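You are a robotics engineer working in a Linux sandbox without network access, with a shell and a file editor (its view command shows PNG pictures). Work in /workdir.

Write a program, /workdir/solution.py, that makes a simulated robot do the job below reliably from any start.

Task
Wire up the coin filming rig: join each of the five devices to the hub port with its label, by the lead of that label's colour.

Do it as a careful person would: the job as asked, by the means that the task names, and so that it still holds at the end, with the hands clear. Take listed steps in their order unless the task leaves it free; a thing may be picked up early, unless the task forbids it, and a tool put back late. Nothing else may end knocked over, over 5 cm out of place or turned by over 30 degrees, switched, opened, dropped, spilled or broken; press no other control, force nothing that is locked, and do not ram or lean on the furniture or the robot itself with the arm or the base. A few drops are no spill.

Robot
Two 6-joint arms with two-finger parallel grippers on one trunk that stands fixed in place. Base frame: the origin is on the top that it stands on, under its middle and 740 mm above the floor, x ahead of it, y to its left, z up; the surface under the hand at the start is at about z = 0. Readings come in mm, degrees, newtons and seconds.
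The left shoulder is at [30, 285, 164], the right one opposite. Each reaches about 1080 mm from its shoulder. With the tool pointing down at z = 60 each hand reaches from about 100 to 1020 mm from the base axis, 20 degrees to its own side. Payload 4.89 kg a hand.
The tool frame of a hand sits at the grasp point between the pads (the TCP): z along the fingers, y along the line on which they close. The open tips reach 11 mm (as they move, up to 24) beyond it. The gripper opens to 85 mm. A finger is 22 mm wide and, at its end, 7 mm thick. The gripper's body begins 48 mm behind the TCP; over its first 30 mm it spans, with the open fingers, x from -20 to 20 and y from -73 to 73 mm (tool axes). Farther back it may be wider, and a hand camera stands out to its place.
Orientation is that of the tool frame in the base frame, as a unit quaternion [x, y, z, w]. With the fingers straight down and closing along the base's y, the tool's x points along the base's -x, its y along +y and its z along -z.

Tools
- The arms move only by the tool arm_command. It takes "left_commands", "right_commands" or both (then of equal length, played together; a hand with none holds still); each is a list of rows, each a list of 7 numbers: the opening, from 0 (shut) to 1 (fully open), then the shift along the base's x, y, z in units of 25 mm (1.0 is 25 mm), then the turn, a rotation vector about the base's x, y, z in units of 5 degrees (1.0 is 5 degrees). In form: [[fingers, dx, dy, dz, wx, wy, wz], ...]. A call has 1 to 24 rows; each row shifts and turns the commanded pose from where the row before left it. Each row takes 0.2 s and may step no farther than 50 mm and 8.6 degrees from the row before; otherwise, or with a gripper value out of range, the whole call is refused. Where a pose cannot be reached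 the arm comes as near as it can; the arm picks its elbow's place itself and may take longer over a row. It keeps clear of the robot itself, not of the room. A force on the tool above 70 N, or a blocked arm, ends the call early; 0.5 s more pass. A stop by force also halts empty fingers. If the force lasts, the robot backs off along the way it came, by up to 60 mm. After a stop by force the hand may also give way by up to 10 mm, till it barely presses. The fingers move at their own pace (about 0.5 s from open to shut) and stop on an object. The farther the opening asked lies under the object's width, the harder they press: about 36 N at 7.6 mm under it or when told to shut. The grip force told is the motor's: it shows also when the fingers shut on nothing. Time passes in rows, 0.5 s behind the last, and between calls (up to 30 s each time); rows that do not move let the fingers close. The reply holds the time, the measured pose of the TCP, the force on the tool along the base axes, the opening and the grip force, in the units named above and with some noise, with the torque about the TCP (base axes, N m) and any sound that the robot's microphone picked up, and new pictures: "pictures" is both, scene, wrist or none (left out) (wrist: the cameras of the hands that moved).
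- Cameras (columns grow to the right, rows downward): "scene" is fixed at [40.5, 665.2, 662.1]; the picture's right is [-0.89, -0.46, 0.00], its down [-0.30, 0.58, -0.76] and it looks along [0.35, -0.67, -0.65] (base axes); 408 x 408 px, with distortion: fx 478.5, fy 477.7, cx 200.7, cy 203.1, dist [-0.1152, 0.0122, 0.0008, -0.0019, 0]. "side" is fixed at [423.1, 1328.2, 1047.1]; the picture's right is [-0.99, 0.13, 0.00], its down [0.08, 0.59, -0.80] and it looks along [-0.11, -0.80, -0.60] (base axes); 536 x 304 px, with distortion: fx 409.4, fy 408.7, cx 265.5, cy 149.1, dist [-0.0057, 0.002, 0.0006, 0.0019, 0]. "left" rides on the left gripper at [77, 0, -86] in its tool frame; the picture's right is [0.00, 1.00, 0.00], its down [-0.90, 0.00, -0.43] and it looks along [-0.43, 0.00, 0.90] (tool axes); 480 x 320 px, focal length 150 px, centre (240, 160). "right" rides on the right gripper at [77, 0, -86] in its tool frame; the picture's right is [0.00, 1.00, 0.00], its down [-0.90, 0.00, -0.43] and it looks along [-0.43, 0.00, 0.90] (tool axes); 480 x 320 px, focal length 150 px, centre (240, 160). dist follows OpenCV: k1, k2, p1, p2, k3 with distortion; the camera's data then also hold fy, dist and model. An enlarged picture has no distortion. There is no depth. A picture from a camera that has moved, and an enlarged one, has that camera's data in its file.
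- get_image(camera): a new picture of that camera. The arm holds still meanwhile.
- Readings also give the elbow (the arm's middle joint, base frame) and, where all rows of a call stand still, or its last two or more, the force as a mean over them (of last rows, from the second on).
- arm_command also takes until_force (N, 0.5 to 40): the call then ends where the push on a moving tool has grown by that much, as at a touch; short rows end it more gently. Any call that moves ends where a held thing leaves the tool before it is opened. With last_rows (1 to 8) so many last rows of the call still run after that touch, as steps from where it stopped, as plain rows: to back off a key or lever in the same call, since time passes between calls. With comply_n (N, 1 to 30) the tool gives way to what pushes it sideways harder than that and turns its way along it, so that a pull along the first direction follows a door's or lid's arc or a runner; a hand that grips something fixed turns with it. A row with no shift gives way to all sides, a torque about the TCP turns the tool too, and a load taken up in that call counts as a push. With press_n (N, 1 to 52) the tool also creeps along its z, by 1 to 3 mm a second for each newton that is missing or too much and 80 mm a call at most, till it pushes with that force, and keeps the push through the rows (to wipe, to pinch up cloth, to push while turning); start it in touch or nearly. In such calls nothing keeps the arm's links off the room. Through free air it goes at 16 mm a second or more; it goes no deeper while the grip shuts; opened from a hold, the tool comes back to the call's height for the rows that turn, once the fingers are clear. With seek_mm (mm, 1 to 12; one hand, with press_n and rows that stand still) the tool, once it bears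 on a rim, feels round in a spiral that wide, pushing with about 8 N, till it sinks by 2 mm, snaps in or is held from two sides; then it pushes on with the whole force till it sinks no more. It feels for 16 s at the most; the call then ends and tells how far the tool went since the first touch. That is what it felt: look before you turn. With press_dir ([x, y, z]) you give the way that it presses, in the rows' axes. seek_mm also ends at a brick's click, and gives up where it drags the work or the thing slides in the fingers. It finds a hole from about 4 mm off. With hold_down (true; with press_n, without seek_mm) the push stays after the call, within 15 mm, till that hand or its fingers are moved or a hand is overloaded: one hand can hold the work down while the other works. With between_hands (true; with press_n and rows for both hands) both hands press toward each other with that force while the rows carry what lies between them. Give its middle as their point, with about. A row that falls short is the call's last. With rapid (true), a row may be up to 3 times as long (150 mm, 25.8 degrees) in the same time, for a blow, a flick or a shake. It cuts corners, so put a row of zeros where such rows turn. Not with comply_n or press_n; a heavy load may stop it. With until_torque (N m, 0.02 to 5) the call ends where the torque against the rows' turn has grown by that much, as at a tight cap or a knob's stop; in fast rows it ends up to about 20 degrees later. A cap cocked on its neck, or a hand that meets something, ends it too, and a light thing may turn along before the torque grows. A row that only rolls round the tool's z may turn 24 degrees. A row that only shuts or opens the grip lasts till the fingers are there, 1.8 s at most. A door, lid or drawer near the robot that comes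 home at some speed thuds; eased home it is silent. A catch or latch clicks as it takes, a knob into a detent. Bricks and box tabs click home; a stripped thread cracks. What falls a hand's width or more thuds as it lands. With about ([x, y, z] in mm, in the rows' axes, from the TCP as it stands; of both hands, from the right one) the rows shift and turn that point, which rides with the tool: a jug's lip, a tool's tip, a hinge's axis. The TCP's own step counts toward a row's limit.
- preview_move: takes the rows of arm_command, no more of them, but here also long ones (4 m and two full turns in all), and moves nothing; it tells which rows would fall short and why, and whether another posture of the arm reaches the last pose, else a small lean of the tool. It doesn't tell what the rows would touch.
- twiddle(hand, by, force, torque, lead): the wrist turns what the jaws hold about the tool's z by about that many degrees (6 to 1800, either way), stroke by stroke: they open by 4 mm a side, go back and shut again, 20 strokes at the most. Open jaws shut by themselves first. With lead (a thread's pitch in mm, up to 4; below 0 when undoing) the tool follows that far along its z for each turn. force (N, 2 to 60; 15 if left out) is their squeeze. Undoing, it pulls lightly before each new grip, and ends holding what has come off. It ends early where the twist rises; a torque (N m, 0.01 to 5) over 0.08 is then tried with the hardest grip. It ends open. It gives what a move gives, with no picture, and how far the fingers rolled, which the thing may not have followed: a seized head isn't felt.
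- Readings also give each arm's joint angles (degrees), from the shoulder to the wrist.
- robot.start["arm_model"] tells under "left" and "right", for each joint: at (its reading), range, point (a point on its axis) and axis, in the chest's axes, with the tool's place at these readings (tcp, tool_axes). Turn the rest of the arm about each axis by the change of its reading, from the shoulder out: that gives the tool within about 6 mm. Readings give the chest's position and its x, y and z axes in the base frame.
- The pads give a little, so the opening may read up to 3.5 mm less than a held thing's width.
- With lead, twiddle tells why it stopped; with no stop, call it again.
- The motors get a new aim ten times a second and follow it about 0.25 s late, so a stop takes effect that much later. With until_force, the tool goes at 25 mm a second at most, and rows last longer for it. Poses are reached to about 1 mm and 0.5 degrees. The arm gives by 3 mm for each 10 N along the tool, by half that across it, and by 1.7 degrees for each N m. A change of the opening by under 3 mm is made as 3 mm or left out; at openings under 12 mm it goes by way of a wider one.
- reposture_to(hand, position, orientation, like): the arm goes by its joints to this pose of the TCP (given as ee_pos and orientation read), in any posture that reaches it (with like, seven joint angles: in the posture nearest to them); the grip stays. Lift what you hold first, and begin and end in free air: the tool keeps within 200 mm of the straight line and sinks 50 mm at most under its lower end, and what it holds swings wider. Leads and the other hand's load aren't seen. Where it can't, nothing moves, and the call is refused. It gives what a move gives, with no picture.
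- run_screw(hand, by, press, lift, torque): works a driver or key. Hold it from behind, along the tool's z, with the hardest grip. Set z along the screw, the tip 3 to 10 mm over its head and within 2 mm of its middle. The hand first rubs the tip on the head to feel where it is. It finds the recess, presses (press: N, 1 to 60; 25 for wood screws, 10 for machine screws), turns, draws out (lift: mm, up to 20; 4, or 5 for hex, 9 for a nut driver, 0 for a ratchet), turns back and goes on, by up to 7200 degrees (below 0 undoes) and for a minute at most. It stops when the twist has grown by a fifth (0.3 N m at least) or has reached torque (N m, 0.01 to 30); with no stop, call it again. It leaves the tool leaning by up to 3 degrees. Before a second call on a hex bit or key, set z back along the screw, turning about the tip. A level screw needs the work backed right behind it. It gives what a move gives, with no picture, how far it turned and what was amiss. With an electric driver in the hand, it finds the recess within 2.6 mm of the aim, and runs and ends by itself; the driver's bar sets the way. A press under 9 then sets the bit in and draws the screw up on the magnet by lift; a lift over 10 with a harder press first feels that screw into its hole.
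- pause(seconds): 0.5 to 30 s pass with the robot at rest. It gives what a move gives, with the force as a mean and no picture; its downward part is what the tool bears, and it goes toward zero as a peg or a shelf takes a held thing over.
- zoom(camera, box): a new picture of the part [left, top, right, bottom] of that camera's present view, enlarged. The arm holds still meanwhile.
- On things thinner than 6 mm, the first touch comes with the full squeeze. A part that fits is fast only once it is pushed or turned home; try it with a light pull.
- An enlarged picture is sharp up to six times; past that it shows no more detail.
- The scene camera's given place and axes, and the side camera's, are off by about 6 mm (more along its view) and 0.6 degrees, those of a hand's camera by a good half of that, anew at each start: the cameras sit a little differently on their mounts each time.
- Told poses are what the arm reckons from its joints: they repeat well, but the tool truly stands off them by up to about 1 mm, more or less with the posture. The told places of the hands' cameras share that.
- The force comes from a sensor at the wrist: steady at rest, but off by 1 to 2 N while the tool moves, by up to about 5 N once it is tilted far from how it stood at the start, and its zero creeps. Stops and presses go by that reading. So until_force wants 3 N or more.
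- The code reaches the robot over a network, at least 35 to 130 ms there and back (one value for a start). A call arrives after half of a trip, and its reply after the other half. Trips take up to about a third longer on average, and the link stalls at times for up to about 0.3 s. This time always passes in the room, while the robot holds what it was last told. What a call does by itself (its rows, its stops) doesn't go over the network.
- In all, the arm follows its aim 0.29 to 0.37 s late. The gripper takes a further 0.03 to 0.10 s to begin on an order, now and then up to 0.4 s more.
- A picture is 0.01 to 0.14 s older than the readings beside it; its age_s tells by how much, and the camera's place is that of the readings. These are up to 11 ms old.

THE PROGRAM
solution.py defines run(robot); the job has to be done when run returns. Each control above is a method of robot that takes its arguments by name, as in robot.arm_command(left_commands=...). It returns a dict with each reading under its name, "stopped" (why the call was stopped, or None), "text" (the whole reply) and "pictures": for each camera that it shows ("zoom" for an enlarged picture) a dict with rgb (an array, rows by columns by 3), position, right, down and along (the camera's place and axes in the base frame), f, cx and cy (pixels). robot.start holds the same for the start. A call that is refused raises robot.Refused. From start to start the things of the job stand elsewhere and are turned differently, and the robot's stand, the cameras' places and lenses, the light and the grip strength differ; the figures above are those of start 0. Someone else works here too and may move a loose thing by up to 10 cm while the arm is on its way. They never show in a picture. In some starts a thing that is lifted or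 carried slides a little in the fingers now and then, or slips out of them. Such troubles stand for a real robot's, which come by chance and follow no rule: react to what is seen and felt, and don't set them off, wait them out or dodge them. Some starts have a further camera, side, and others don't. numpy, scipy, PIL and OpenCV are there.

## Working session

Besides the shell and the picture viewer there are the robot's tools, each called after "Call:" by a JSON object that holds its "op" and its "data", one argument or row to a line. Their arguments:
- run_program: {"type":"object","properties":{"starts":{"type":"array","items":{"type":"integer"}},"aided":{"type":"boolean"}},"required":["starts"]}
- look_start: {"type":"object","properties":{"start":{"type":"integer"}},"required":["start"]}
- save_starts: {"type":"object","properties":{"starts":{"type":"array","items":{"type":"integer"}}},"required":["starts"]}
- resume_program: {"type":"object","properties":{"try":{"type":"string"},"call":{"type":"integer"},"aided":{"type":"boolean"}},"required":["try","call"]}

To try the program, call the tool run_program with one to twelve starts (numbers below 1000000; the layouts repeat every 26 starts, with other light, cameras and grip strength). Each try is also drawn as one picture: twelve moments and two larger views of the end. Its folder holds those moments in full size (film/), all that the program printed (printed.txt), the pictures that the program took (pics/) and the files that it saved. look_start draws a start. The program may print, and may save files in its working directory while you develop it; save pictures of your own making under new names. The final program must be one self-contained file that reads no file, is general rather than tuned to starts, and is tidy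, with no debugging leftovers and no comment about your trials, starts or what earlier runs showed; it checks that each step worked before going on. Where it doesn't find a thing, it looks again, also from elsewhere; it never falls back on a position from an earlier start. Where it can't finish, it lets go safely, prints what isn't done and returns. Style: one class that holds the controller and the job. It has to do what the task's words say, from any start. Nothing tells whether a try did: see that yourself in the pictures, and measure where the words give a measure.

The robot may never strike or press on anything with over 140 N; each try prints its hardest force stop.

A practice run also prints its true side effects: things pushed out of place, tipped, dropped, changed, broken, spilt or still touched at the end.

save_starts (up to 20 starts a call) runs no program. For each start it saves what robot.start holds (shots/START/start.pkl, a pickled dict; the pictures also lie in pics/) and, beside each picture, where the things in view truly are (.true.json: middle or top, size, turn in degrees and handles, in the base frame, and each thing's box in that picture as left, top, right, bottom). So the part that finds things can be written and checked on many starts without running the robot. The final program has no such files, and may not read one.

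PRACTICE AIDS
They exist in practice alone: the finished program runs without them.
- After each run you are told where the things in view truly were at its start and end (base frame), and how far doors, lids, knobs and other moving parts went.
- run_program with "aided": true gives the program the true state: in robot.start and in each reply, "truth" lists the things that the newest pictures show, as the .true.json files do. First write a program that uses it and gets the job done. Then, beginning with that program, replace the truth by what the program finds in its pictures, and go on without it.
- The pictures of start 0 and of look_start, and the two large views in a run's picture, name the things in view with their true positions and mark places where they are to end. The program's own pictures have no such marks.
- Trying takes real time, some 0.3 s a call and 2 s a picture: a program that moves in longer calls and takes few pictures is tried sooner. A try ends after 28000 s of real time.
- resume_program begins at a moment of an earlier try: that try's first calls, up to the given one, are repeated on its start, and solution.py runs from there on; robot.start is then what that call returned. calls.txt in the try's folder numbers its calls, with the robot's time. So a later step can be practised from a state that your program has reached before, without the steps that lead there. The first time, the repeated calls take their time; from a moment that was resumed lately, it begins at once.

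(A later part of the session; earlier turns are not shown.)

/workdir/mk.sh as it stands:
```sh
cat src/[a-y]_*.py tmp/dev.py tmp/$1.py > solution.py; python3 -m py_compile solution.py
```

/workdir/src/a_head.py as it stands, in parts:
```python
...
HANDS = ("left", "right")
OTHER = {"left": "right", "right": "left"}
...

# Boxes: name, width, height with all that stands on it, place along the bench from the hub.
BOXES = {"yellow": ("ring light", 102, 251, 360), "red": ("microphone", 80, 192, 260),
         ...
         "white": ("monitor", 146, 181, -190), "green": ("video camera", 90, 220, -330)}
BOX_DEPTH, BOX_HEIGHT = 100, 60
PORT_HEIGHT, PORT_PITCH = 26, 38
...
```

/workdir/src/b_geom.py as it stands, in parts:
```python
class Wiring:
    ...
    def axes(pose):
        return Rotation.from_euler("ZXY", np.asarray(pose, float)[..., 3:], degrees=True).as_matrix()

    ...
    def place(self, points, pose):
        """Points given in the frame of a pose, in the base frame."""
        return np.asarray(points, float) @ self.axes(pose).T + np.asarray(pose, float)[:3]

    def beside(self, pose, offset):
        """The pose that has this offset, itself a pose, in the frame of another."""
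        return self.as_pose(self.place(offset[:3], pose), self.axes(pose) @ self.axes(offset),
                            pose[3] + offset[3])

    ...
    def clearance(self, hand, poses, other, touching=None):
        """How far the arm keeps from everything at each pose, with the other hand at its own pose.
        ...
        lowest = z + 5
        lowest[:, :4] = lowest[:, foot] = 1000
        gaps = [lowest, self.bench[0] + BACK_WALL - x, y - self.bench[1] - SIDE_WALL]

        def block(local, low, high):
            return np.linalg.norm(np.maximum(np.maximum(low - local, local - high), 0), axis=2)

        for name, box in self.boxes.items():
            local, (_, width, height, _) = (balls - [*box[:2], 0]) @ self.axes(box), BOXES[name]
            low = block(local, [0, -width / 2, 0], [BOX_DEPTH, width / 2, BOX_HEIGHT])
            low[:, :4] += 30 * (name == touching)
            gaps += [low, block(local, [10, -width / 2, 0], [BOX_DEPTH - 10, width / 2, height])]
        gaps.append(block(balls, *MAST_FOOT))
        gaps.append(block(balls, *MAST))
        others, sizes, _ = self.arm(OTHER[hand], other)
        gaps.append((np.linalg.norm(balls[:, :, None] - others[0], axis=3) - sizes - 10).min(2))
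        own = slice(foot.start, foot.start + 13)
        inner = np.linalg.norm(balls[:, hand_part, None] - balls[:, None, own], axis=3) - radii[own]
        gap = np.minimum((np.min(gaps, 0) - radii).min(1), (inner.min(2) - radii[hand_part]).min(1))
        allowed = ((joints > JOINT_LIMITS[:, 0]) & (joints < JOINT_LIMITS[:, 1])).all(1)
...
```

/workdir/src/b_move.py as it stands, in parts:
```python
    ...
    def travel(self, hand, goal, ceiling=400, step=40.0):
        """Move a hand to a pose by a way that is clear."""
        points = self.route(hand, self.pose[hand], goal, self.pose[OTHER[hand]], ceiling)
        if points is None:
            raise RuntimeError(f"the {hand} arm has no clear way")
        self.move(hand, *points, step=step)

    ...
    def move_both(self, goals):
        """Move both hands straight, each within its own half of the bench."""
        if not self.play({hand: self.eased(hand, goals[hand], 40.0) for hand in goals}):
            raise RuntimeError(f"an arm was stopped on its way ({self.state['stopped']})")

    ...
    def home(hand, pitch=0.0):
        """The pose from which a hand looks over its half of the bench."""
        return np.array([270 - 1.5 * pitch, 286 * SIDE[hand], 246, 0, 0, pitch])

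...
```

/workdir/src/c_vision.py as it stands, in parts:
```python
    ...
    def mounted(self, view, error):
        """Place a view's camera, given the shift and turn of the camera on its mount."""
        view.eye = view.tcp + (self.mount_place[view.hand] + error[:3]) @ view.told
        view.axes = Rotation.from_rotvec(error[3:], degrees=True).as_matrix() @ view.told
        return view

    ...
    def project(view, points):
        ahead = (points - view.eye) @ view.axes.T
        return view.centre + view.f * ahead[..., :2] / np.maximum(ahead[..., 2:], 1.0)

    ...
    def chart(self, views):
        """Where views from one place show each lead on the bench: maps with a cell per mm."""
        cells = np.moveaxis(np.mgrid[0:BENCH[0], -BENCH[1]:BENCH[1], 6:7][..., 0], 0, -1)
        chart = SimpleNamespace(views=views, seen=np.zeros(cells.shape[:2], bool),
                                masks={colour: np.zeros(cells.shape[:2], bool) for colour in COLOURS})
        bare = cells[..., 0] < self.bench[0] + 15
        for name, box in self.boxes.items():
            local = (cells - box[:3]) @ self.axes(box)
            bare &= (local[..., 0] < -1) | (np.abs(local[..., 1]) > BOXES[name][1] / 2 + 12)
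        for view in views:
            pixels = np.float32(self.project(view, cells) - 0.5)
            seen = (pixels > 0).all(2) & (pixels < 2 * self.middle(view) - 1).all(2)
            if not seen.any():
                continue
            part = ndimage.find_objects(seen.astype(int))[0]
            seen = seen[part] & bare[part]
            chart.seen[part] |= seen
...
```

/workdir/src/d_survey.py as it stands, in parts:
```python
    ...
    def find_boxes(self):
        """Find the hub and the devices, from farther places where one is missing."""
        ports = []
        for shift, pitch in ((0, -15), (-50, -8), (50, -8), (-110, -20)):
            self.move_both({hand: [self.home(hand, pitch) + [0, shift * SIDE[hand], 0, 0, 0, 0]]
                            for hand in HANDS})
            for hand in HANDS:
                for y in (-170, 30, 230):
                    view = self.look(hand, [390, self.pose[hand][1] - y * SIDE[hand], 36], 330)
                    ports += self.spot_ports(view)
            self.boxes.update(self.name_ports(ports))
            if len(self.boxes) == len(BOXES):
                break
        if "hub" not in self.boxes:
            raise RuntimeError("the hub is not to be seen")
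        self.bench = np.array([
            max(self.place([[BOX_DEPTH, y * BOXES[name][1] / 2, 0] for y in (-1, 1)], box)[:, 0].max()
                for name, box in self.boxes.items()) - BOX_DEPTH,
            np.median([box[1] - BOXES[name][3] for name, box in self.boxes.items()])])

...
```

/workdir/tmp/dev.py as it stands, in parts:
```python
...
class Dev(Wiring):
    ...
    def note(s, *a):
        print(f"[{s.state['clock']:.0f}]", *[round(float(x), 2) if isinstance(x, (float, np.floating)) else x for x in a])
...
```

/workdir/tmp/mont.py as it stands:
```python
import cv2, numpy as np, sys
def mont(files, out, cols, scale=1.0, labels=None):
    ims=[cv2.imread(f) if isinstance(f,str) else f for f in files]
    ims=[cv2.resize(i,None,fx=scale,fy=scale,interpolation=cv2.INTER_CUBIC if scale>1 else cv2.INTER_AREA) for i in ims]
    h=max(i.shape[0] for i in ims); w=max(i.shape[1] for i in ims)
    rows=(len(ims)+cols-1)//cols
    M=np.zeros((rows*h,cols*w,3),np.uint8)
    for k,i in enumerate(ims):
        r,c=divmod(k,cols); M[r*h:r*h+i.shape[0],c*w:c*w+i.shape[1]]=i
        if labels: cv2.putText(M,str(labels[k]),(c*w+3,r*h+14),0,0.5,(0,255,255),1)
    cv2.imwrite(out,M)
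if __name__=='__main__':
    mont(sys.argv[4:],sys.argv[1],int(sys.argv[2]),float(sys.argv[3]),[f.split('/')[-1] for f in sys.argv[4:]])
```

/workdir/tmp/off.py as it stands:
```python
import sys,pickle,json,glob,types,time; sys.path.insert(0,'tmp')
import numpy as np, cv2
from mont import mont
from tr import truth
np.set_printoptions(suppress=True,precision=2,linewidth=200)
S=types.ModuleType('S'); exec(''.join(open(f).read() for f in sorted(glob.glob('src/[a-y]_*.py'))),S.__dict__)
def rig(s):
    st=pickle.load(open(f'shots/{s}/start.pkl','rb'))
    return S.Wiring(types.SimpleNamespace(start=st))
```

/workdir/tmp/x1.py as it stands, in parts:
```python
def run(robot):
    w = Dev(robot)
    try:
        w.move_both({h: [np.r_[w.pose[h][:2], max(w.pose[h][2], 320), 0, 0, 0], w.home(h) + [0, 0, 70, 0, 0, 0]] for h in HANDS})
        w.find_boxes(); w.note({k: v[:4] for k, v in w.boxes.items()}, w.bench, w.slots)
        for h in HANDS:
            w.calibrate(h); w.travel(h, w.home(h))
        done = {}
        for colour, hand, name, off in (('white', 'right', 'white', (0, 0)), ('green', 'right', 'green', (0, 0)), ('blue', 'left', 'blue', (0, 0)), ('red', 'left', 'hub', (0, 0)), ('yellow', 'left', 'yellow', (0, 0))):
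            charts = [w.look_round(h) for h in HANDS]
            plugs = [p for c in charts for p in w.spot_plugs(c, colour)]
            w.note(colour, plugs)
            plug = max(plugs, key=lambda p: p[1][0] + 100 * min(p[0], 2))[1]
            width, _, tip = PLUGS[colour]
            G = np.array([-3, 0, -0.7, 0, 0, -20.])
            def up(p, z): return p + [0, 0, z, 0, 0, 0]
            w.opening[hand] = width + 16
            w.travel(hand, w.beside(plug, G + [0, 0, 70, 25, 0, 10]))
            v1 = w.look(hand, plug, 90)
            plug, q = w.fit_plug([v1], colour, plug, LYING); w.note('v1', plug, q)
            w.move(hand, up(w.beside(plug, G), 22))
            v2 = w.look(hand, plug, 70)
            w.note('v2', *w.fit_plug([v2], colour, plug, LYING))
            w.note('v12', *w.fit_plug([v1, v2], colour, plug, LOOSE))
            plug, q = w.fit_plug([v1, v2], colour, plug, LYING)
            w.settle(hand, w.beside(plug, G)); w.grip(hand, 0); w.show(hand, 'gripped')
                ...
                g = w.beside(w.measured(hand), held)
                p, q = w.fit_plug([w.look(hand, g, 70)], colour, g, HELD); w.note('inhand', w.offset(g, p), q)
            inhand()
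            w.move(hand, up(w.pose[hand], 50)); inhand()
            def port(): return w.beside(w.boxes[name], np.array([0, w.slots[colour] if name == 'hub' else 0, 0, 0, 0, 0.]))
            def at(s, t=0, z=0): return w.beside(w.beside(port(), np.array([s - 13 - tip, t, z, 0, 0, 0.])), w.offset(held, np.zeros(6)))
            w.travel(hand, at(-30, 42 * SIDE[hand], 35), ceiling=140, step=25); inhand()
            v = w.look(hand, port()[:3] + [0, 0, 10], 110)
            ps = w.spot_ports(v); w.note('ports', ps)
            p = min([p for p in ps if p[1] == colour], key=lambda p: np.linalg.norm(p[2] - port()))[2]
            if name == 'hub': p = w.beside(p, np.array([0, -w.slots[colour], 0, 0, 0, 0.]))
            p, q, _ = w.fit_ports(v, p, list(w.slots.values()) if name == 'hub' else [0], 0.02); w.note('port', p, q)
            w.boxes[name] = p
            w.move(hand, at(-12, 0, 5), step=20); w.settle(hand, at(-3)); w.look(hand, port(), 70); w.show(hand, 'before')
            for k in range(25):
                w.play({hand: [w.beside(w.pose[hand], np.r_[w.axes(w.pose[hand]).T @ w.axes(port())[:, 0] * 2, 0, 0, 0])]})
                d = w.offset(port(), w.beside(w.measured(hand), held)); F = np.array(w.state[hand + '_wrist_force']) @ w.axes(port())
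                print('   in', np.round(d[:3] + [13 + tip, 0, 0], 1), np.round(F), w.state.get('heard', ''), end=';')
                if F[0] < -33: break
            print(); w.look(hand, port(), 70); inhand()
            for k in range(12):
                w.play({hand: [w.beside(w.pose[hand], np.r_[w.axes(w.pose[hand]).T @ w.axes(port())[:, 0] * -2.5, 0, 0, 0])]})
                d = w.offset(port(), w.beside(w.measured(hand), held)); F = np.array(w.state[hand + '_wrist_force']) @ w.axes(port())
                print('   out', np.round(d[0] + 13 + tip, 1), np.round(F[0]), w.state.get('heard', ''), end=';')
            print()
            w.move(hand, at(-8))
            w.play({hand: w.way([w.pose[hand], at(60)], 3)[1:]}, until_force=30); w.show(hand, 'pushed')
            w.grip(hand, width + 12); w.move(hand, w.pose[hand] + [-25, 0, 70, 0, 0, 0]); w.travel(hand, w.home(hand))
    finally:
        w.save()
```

Call:
{"op": "run_program", "data": {
  "starts": [0]
}}

```text
start 0: the program ran to its end; ended at 25 s after 14 calls; force stops 0; side effects: none; picture: runs/012_start0/film.png
truly, at the start (base frame, mm): yellow lead middle [211.0, 103.0, 3.0]; yellow plug middle [140.0, 200.0, 6.0], turned 26.0 degrees; yellow plug middle [167.0, 228.0, 6.0], turned 22.0 degrees; red lead middle [286.0, 107.0, 4.0]; red plug middle [311.0, 240.0, 6.0], turned -19.0 degrees; red plug middle [350.0, 214.0, 6.0], turned -16.0 degrees; blue lead middle [169.0, 52.0, 3.0]; blue plug middle [244.0, -59.0, 6.0], turned -145.0 degrees; blue plug middle [258.0, -26.0, 6.0], turned -140.0 degrees; white lead middle [281.0, -117.0, 3.0]; white plug middle [336.0, -233.0, 6.0], turned -144.0 degrees; white plug middle [373.0, -206.0, 6.0], turned -144.0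 degrees; green lead middle [272.0, -370.0, 3.0]; green plug middle [222.0, -489.0, 6.0], turned 168.0 degrees; green plug middle [267.0, -499.0, 6.0], turned 168.0 degrees; preview monitor middle [465.0, -230.0, 91.0], turned -90.0 degrees
truly, at the end (base frame, mm): yellow lead middle [211.0, 103.0, 3.0]; yellow plug middle [140.0, 200.0, 6.0], turned 26.0 degrees; yellow plug middle [167.0, 228.0, 6.0], turned 22.0 degrees; red lead middle [286.0, 107.0, 4.0]; red plug middle [311.0, 240.0, 6.0], turned -19.0 degrees; red plug middle [350.0, 214.0, 6.0], turned -16.0 degrees; blue lead middle [169.0, 52.0, 3.0]; blue plug middle [244.0, -59.0, 6.0], turned -145.0 degrees; blue plug middle [258.0, -26.0, 6.0], turned -140.0 degrees; white lead middle [281.0, -117.0, 3.0]; white plug middle [336.0, -233.0, 6.0], turned -144.0 degrees; white plug middle [373.0, -206.0, 6.0], turned -144.0 degrees; green lead middle [272.0, -370.0, 3.0]; green plug middle [222.0, -489.0, 6.0], turned 168.0 degrees; green plug middle [267.0, -499.0, 6.0], turned 168.0 degrees; video hub middle [458.0, -40.0, 34.0], turned -92.0 degrees
```

```bash
cd /workdir; python3 tmp/mont.py tmp/m1.png 3 1.1 runs/012_start0/pics/*zoom.png
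```

```text
(no output)
```

View /workdir/tmp/m1.png

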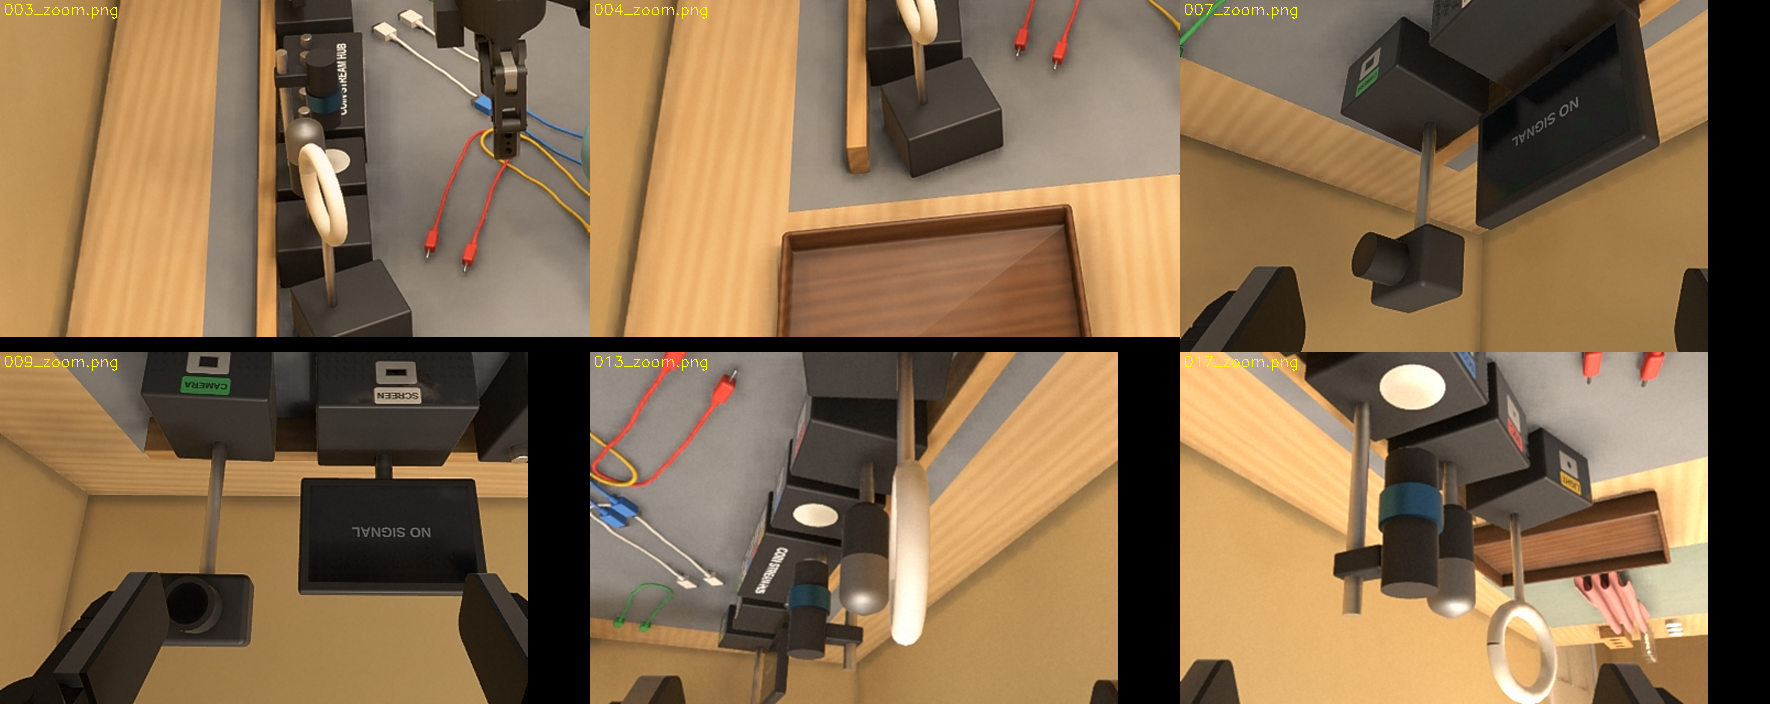

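```bash
cd /workdir; python3 - <<'E'
s=open('src/a_head.py').read()
i=s.index('# Boxes:'); j=s.index('BOX_DEPTH, BOX_HEIGHT')
s=s[:i]+'''# Boxes: name, half the width, usual distance along the row from the hub, and the block that holds
# what stands on it (from and to behind the front, half the width, height).
BOXES = {"yellow": ("ring light", 45, 360, (62, 88, 52, 252)),
         "red": ("microphone", 40, 260, (48, 90, 20, 193)),
         "blue": ("microscope", 43, 160, (22, 98, 20, 211)),
         "hub": ("hub", 100, 0, (55, 95, 90, 70)),
         "white": ("monitor", 65, -190, (62, 92, 74, 182)),
         "green": ("video camera", 45, -330, (20, 98, 35, 221))}
'''+s[j:]
open('src/a_head.py','w').write(s)
s=open('src/b_geom.py').read()
s=s.replace('''            local, (_, width, height, _) = (balls - [*box[:2], 0]) @ self.axes(box), BOXES[name]
            low = block(local, [0, -width / 2, 0], [BOX_DEPTH, width / 2, BOX_HEIGHT])
            low[:, :4] += 30 * (name == touching)
            gaps += [low, block(local, [10, -width / 2, 0], [BOX_DEPTH - 10, width / 2, height])]''','''            _, half, _, (front, back, top_half, top) = BOXES[name]
            local = (balls - [*box[:2], 0]) @ self.axes(box)
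            low = block(local, [0, -half, 0], [BOX_DEPTH, half, BOX_HEIGHT])
            low[:, :4] += 30 * (name == touching)
            gaps += [low, block(local, [front, -top_half, 0], [back, top_half, top])]''')
open('src/b_geom.py','w').write(s)
s=open('src/c_vision.py').read()
s=s.replace("BOXES[name][1] / 2 + 12","BOXES[name][1] + 12"); open('src/c_vision.py','w').write(s)
s=open('src/d_survey.py').read()
s=s.replace("y * BOXES[name][1] / 2","y * BOXES[name][1]").replace("BOXES[name][3]","BOXES[name][2]"); open('src/d_survey.py','w').write(s)
E
cat >> tmp/off.py <<'E'
def load(run):
    st=pickle.load(open(glob.glob(f'runs/{run}*/dev.pkl')[0] if '/' not in str(run) else run,'rb'))
    w=rig(0); vars(w).update(st); w.note=print
    V=[]
    for d in st['log']:
        v=types.SimpleNamespace(**d); v.rgb=v.rgb.astype(np.float32); V.append(w.mounted(v,w.mount_error[v.hand]))
    return w,V
def bgr(v): return v.rgb[:,:,::-1].astype(np.uint8).copy()
def wire(w,v,im,lo,hi,pose,col=(0,255,255)):
    c=np.array([[x,y,z] for x in(lo[0],hi[0]) for y in(lo[1],hi[1]) for z in(lo[2],hi[2])],float)
    P=w.place(c,pose)
    if ((P-v.eye)@v.axes[2]).min()<20: return
    uv=w.project(v,P)
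    for a in range(8):
        for b in(1,2,4):
            if not a&b: cv2.line(im,tuple(np.int32(uv[a])),tuple(np.int32(uv[a|b])),col,1)
E
cat > tmp/t2.py <<'E'
import sys; sys.path.insert(0,'tmp')
from off import *
w,V=load('012'); w.mount_error={'left':np.array([-2.52,-2.44,6.71,.08,.04,.57]),'right':np.array([2.73,2.71,5.04,.03,.31,.12])}
B={'hub':(408,-38,-2),'yellow':(395,322,19),'red':(415,220,0),'blue':(415,120,0),'white':(415,-230,0),'green':(403,-367,-4.5)}
ims=[]
for v in V:
    w.mounted(v,w.mount_error[v.hand]); im=bgr(v)
    for n,(x,y,a) in B.items():
        _,h,_,(f,b,th,t)=S.BOXES[n]
        wire(w,v,im,[0,-h,0],[100,h,60],[x,y,0,a,0,0],(0,200,0)); wire(w,v,im,[f,-th,60],[b,th,t],[x,y,0,a,0,0])
    ims.append(im)
mont(ims,'tmp/m1.png',2,1.3)
E
python3 tmp/t2.py
```

```text
(no output)
```

View /workdir/tmp/m1.png

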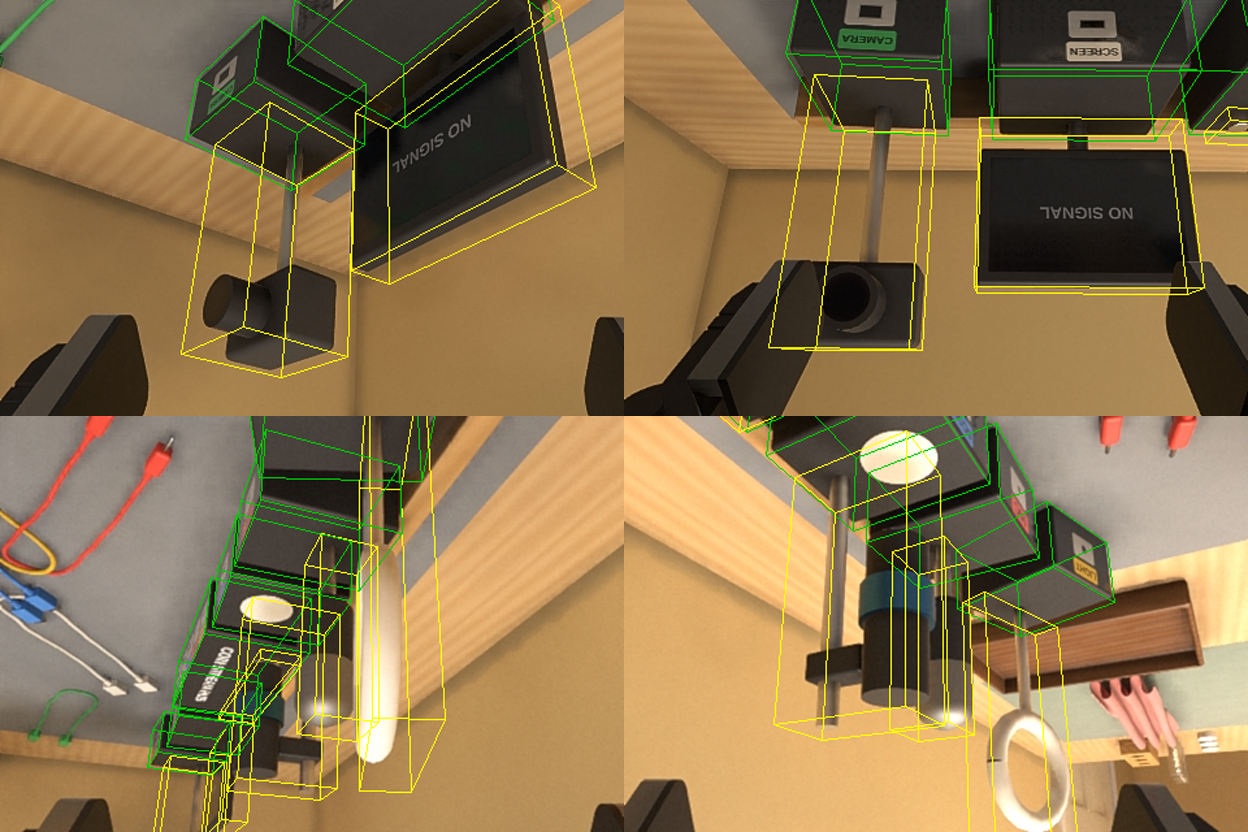

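```bash
cd /workdir; sed -i 's/(62, 88, 52, 252)/(57, 84, 52, 252)/' src/a_head.py; python3 - <<'E'
s=open('tmp/x1.py').read()
s=s.replace("        done = {}\n","        w.find_boxes(); w.note({k: v[:4] for k, v in w.boxes.items()}, w.bench); w.move_both({h: [w.home(h)] for h in HANDS})\n")
s=s.replace("w.find_boxes(); w.note({k: v[:4] for k, v in w.boxes.items()}, w.bench, w.slots)","w.find_boxes()")
s=s.replace("w.travel(hand, w.beside(plug, G + [0, 0, 70, 25, 0, 10]))","w.travel(hand, max([w.beside(plug, G + [0, t, 60, 0, 0, 5]) for t in (-30, 30)], key=lambda p: w.clearance(hand, p, w.pose[OTHER[hand]])[0]))")
s=s.replace("w.note(colour, plugs)","w.note(colour, len(plugs))").replace("; w.note('ports', ps)","")
s=s.replace("print('   in', np.round(d[:3] + [13 + tip, 0, 0], 1), np.round(F), w.state.get('heard', ''), end=';')","print('%.1f:%.0f'%(d[0] + 13 + tip, F[0])+w.state.get('heard', ''), end=' ')")
s=s.replace("print('   out', np.round(d[0] + 13 + tip, 1), np.round(F[0]), w.state.get('heard', ''), end=';')","print('%.1f:%.0f'%(d[0] + 13 + tip, F[0])+w.state.get('heard', ''), end=' ')")
s=s.replace("print(); w.look","print(d[1:], F); w.look")
open('tmp/x1.py','w').write(s)
E
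sh mk.sh x1
```

```text
(no output)
```

Call:
{"op": "run_program", "data": {
  "starts": [0]
}}

```text
start 0: the program crashed; ended at 55 s after 55 calls; force stops 0; side effects: rig screen lead b is still touched; picture: runs/013_start0/film.png
truly, at the start (base frame, mm): yellow lead middle [211.0, 103.0, 3.0]; yellow plug middle [140.0, 200.0, 6.0], turned 26.0 degrees; yellow plug middle [167.0, 228.0, 6.0], turned 22.0 degrees; red lead middle [286.0, 107.0, 4.0]; red plug middle [311.0, 240.0, 6.0], turned -19.0 degrees; red plug middle [350.0, 214.0, 6.0], turned -16.0 degrees; blue lead middle [169.0, 52.0, 3.0]; blue plug middle [244.0, -59.0, 6.0], turned -145.0 degrees; blue plug middle [258.0, -26.0, 6.0], turned -140.0 degrees; white lead middle [281.0, -117.0, 3.0]; white plug middle [336.0, -233.0, 6.0], turned -144.0 degrees; white plug middle [373.0, -206.0, 6.0], turned -144.0 degrees; green lead middle [272.0, -370.0, 3.0]; green plug middle [222.0, -489.0, 6.0], turned 168.0 degrees; green plug middle [267.0, -499.0, 6.0], turned 168.0 degrees; preview monitor middle [465.0, -230.0, 91.0], turned -90.0 degrees
truly, at the end (base frame, mm): yellow lead middle [211.0, 103.0, 3.0]; yellow plug middle [140.0, 200.0, 6.0], turned 26.0 degrees; yellow plug middle [167.0, 228.0, 6.0], turned 22.0 degrees; red lead middle [286.0, 107.0, 4.0]; red plug middle [311.0, 240.0, 6.0], turned -19.0 degrees; red plug middle [350.0, 214.0, 6.0], turned -16.0 degrees; blue lead middle [173.0, -3.0, 3.0]; blue plug middle [248.0, -133.0, 7.0], turned -145.0 degrees; blue plug middle [279.0, -36.0, 6.0], turned -141.0 degrees; white lead middle [269.0, -197.0, 18.0]; white plug middle [348.0, -263.0, 6.0], turned -113.0 degrees; white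 plug middle [362.0, -272.0, 63.0], turned -90.0 degrees; green lead middle [272.0, -370.0, 3.0]; preview monitor middle [465.0, -230.0, 91.0], turned -90.0 degrees; video camera middle [454.0, -371.0, 110.0], turned -94.0 degrees; video hub middle [458.0, -40.0, 34.0], turned -92.0 degrees
[18] calibrate left [ -2.35  -2.27   6.78   0.06   0.07   0.56 407.29 -37.89  -2.08] 0.3 4
[32] calibrate right [  2.67   1.66   5.34   0.28   0.29   0.3  408.09 -37.87  -2.04] 0.27 4
[37] {'hub': array([407.23, -39.  ,  27.92,  -1.77]), 'yellow': array([390.41, 321.03,  30.86,  18.51]), 'blue': array([410.93, 122.61,  30.62,  -0.15]), 'red': array([410.73, 220.84,  30.85,  -0.23]), 'green': array([ 403.72, -367.16,   27.4 ,   -4.31]), 'white': array([ 414.99, -230.24,   26.54,    0.22])} [415.24 -38.98]
[40] white 2
[44] v1 [ 373.14 -206.04    5.82  -53.99    0.33    0.58] 1.0
[46] v2 [ 373.53 -206.35    5.67  -54.21    0.25    1.24] 1.0
[46] v12 [ 373.41 -206.25    5.67  -54.27   -0.      1.66] 1.0
[50] gripped [ 371.78 -203.64    4.89  -54.57    0.09  -19.01] F [0.4, -0.5, 0.5] 20.1 None {}
[50] held [ 3.14  0.   -0.26  0.    0.   20.12]
[50] inhand [ 1.2   0.13 -0.54  0.03 -0.37 -1.16] 0.8
[52] inhand [ 1.76  0.21 -0.49  0.11 -0.51 -5.27] 0.77
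[54] inhand [ 1.74  0.16 -0.99 -0.02 -0.26 -1.88] 0.85
Traceback (most recent call last):
  File "solution.py", line 769, in run
    p = min([p for p in ps if p[1] == colour], key=lambda p: np.linalg.norm(p[2] - port()))[2]
        ~~~^^^^^^^^^^^^^^^^^^^^^^^^^^^^^^^^^^^^^^^^^^^^^^^^^^^^^^^^^^^^^^^^^^^^^^^^^^^^^^^^
ValueError: min() iterable argument is empty
```

```bash
cd /workdir; cat > tmp/sh.py <<'E'
import sys; sys.path.insert(0,'tmp')
from off import *
w,V=load(sys.argv[1]); idx=eval(sys.argv[2]); cols=int(sys.argv[3]) if len(sys.argv)>3 else 3; sc=float(sys.argv[4]) if len(sys.argv)>4 else 1
mont([bgr(V[i]) for i in idx],'tmp/m1.png',cols,sc,[f"{i%len(V)} {V[i].tag} {V[i].clock}" for i in idx])
E
python3 tmp/sh.py 013 'range(-6,0)'
```

```text
(no output)
```

View /workdir/tmp/m1.png

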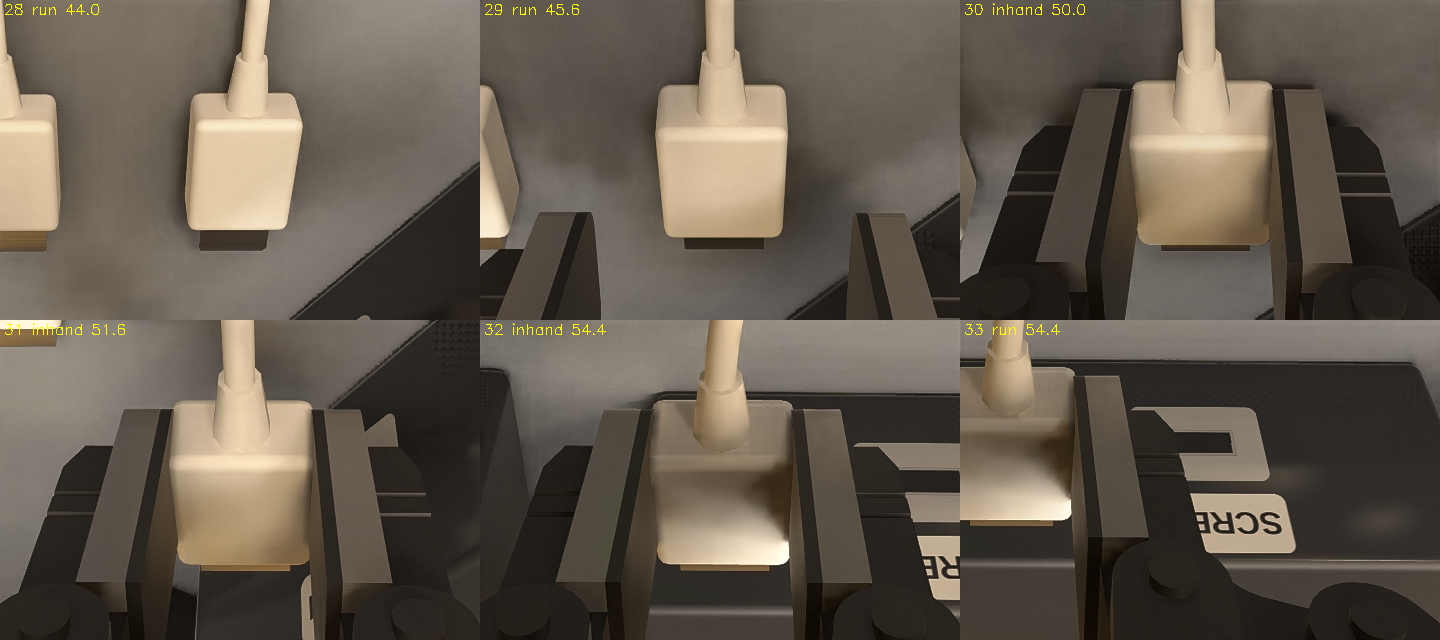

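```bash
cd /workdir; ls; cat mk.sh; wc src/*.py tmp/dev.py tmp/x1.py tmp/off.py; cat src/a_head.py src/b_geom.py
```

```text
__pycache__
mk.sh
pics
runs
shots
solution.py
src
start0
tmp
cat src/[a-y]_*.py tmp/dev.py tmp/$1.py > solution.py; python3 -m py_compile solution.py
   70   623  3593 src/a_head.py
  129   849  7059 src/b_geom.py
  117   647  5861 src/b_move.py
  309  1859 16894 src/c_vision.py
   80   458  4197 src/d_survey.py
   26   148  1298 tmp/dev.py
   58   472  4156 tmp/x1.py
   25    83  1179 tmp/off.py
  814  5139 44237 total
"""Wire up the coin filming rig.

Each of the five leads goes from the hub port with its colour to the device with the same label.
Everything is found with the hand cameras. Lengths are in mm, angles in degrees, forces in N.

A pose is [x, y, z, yaw, roll, pitch]. A plug's pose is that of the middle of its housing, a
box's that of the middle of its front at port height; their x axis is the way a plug goes in.
A hand's pose is that of the point between its fingertips; with no roll and pitch the fingers
point straight down, and its camera rides behind it.
"""
from types import SimpleNamespace

import cv2
import numpy as np
from scipy import ndimage
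from scipy.optimize import least_squares
from scipy.spatial.transform import Rotation

HANDS = ("left", "right")
OTHER = {"left": "right", "right": "left"}
SIDE = {"left": 1, "right": -1}
DOWN = np.diag([-1.0, 1.0, -1.0])       # tool axes of a hand with no yaw, roll or pitch
FINGERTIP = 23.6                        # beyond the TCP, with the fingers nearly shut
BENCH = (480, 620)                      # how far ahead and to each side leads are looked for

# Plugs: housing width, rounding of its edges, length of the metal tip.
PLUGS = {"yellow": (12, 3.0, 10), "red": (12, 3.0, 14), "blue": (17, 1.3, 9),
         "white": (20, 1.3, 9), "green": (16, 1.3, 13)}
COLOURS = tuple(PLUGS)
HOUSING_LENGTH, HOUSING_HEIGHT = 26, 12
HUES = {"yellow": 48, "red": 5, "blue": 213, "green": 122}
HUE_SPREAD = {"yellow": 17, "red": 17, "blue": 35, "green": 40}
LEAST_RELIEF = {"yellow": 0.14, "red": 0.2, "blue": 0.15, "white": 0.17, "green": 0.12}

# How far a plug's pose may be off a guess: along, across, up, yaw, roll, pitch.
LYING = np.array([5, 5, 0.3, 15, 1, 1])
LOOSE = np.array([5, 5, 2, 15, 8, 5])
HELD = np.array([3, 0.3, 2, 0.7, 1, 4])

# Boxes: name, half the width, usual distance along the row from the hub, and the block that holds
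# what stands on it (from and to behind the front, half the width, height).
BOXES = {"yellow": ("ring light", 45, 360, (57, 84, 52, 252)),
         "red": ("microphone", 40, 260, (48, 90, 20, 193)),
         "blue": ("microscope", 43, 160, (22, 98, 20, 211)),
         "hub": ("hub", 100, 0, (55, 95, 90, 70)),
         "white": ("monitor", 65, -190, (62, 92, 74, 182)),
         "green": ("video camera", 45, -330, (20, 98, 35, 221))}
BOX_DEPTH, BOX_HEIGHT = 100, 60
PORT_HEIGHT, PORT_PITCH = 26, 38
PLATE, LABEL, LABEL_RISE = (30, 20.4), (34, 14), 20.4

# The room: walls, from the front of the row at the hub, and the camera mast between the arms.
BACK_WALL, SIDE_WALL = 310, -590
MAST_FOOT, MAST = ([-150, -45, 0], [55, 45, 110]), ([-250, -30, 0], [10, 30, 1000])
MARGIN = 18                             # what a travelling arm keeps from everything

# The arms: foot of the left one, height of the shoulder, lengths of the links, sideways offset of
# the wrist, and the limits of the joints from the foot out.
FOOT, SHOULDER = np.array([60.0, 420.0, 0.0]), 164
UPPER_ARM, FOREARM, WRIST_LINK, HAND_LENGTH, WRIST_OFFSET = 425, 392, 100, 242, 134
JOINT_LIMITS = np.array([[-165, 165], [-90, 107], [12, 160], [-60, 265], [12, 165], [-172, 172]])

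# Balls that cover a hand, in the tool frame: x, y, z, radius. The first four are the fingers.
HAND_BALLS = np.array([
    [0, -14, 6, 12], [0, 14, 6, 12], [0, -24, -18, 16], [0, 24, -18, 16],
    [0, -40, -42, 20], [0, 40, -42, 20], [0, -42, -68, 22], [0, 42, -68, 22], [0, 0, -62, 30],
    [0, 0, -105, 42], [0, 0, -145, 42], [0, 0, -190, 44],
    [80, -14, -98, 24], [80, 14, -98, 24], [50, 0, -125, 25], [-36, 0, -92, 20], [-36, 0, -120, 20]])


class Wiring:
    """The controller of both arms and the job that they do."""

    def __init__(self, robot):
        self.robot = robot
        self.state = robot.start
        self.heard = ""
        self.boxes, self.slots = {}, {}
        self.bench = np.array([365.0, 60.0])
        self.pose = {hand: self.measured(hand) for hand in HANDS}
        self.opening = {hand: 85.0 for hand in HANDS}
        self.mount_error = {hand: np.zeros(6) for hand in HANDS}
        self.mount_place, self.mount_axes = {}, {}
        for hand in HANDS:
            picture = robot.start["pictures"][hand]
            axes = np.array([picture["right"], picture["down"], picture["along"]], float)
            tool = Rotation.from_quat(self.state[hand + "_orientation"]).as_matrix()
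            self.mount_place[hand] = axes @ np.subtract(picture["position"], self.state[hand + "_ee_pos"])
            self.mount_axes[hand] = axes @ tool

    # ------------------------------------------------------------------ poses

    @staticmethod
    def axes(pose):
        return Rotation.from_euler("ZXY", np.asarray(pose, float)[..., 3:], degrees=True).as_matrix()

    @staticmethod
    def as_pose(point, axes, yaw_near=0.0):
        angles = Rotation.from_matrix(axes).as_euler("ZXY", degrees=True)
        angles[0] += 360 * np.round((yaw_near - angles[0]) / 360)
        return np.r_[point, angles]

    def place(self, points, pose):
        """Points given in the frame of a pose, in the base frame."""
        return np.asarray(points, float) @ self.axes(pose).T + np.asarray(pose, float)[:3]

    def beside(self, pose, offset):
        """The pose that has this offset, itself a pose, in the frame of another."""
        return self.as_pose(self.place(offset[:3], pose), self.axes(pose) @ self.axes(offset),
                            pose[3] + offset[3])

    def offset(self, pose, other):
        """Another pose in the frame of this one."""
        axes = self.axes(pose)
        return self.as_pose(np.subtract(other[:3], pose[:3]) @ axes, axes.T @ self.axes(other))

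    def tool(self, poses):
        """The TCP and the tool axes of hand poses."""
        axes = self.axes(poses) @ DOWN
        return np.asarray(poses, float)[..., :3] - FINGERTIP * axes[..., 2], axes

    def measured(self, hand, yaw_near=0.0):
        axes = Rotation.from_quat(self.state[hand + "_orientation"]).as_matrix()
        return self.as_pose(self.state[hand + "_ee_pos"] + FINGERTIP * axes[:, 2], axes @ DOWN, yaw_near)

    # ------------------------------------------------------------------ keeping clear

    def arm(self, hand, poses):
        """For hand poses: balls that cover the arm, their radii, and its joint angles.

        The right arm is the mirror image of the left. The angles are NaN out of reach.
        """
        mirror = np.array([1, SIDE[hand], 1])
        tcp, axes = self.tool(np.atleast_2d(poses) * [*mirror, SIDE[hand], SIDE[hand], 1])
        up, shoulder = np.array([0.0, 0.0, 1.0]), FOOT + [0, 0, SHOULDER]
        wrist = tcp - HAND_LENGTH * axes[..., 2]
        with np.errstate(invalid="ignore", divide="ignore"):
            x, y, z = (wrist - shoulder).T
            radius = np.sqrt(x ** 2 + y ** 2 - WRIST_OFFSET ** 2)
            pan = np.arctan2(y, x) + np.arctan2(WRIST_OFFSET, radius)
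            out = np.c_[np.cos(pan), np.sin(pan), 0 * pan]
            across = np.cross(up, out)
            bend = np.arccos(-np.sum(axes[..., 2] * across, 1))
            link = np.cross(axes[..., 2], across) / np.sin(bend)[:, None]
            slope = np.arctan2(np.sum(link * out, 1), link[:, 2])
            radius, z = radius - WRIST_LINK * np.sin(slope), z - WRIST_LINK * np.cos(slope)
            elbow = np.arccos((radius ** 2 + z ** 2 - UPPER_ARM ** 2 - FOREARM ** 2)
                              / (2 * UPPER_ARM * FOREARM))
            lift = np.arctan2(radius, z) - np.arctan2(FOREARM * np.sin(elbow),
                                                      UPPER_ARM + FOREARM * np.cos(elbow))
        spin = np.arctan2(-np.sum(link * axes[..., 1], 1), -np.sum(link * axes[..., 0], 1))
        joints = np.degrees(np.c_[-pan, lift, elbow, lift + elbow + np.pi / 2 - slope, bend, spin])
        top = shoulder + UPPER_ARM * (np.sin(lift)[:, None] * out + np.cos(lift)[:, None] * up)
        knee = wrist - WRIST_LINK * link
        tubes = [(FOOT + 60 * up + 0 * out, shoulder + 0 * out, 2, 70),
                 (shoulder - 70 * across, shoulder - 145 * across, 2, 66),
                 (shoulder - 138 * across, top - 138 * across, 9, 56),
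                 (top - 145 * across, top, 3, 66),
                 (top - 7 * across, knee + 127 * across, 9, 46),
                 (knee + 145 * across, knee - 15 * across, 4, 47),
                 (knee, wrist + 15 * link, 3, 47),
                 (wrist, wrist - 15 * axes[..., 2], 2, 47)]
        balls = [tcp[:, None] + np.einsum("nij,kj->nki", axes, HAND_BALLS[:, :3])]
        balls += [np.linspace(a, b, count, axis=1) for a, b, count, _ in tubes]
        radii = np.concatenate([HAND_BALLS[:, 3]] + [[size] * count for _, _, count, size in tubes])
        return np.concatenate(balls, 1) * mirror, radii, joints

    def clearance(self, hand, poses, other, touching=None):
        """How far the arm keeps from everything at each pose, with the other hand at its own pose.

        The fingers may touch the bench, and the box named by touching. Out of reach gives -100.
        """
        balls, radii, joints = self.arm(hand, poses)
        x, y, z = np.moveaxis(balls, 2, 0)
        hand_part, foot = slice(len(HAND_BALLS)), slice(len(HAND_BALLS), len(HAND_BALLS) + 2)
        lowest = z + 5
        lowest[:, :4] = lowest[:, foot] = 1000
        gaps = [lowest, self.bench[0] + BACK_WALL - x, y - self.bench[1] - SIDE_WALL]

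        def block(local, low, high):
            return np.linalg.norm(np.maximum(np.maximum(low - local, local - high), 0), axis=2)

        for name, box in self.boxes.items():
            _, half, _, (front, back, top_half, top) = BOXES[name]
            local = (balls - [*box[:2], 0]) @ self.axes(box)
            low = block(local, [0, -half, 0], [BOX_DEPTH, half, BOX_HEIGHT])
            low[:, :4] += 30 * (name == touching)
            gaps += [low, block(local, [front, -top_half, 0], [back, top_half, top])]
        gaps.append(block(balls, *MAST_FOOT))
        gaps.append(block(balls, *MAST))
        others, sizes, _ = self.arm(OTHER[hand], other)
        gaps.append((np.linalg.norm(balls[:, :, None] - others[0], axis=3) - sizes - 10).min(2))
        own = slice(foot.start, foot.start + 13)
        inner = np.linalg.norm(balls[:, hand_part, None] - balls[:, None, own], axis=3) - radii[own]
        gap = np.minimum((np.min(gaps, 0) - radii).min(1), (inner.min(2) - radii[hand_part]).min(1))
        allowed = ((joints > JOINT_LIMITS[:, 0]) & (joints < JOINT_LIMITS[:, 1])).all(1)
        allowed &= np.abs(joints[:, 5] + joints[:, 0] * -1 - SIDE[hand] * np.atleast_2d(poses)[:, 3]) < 150
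        return np.where(allowed, gap, -100.0)
```

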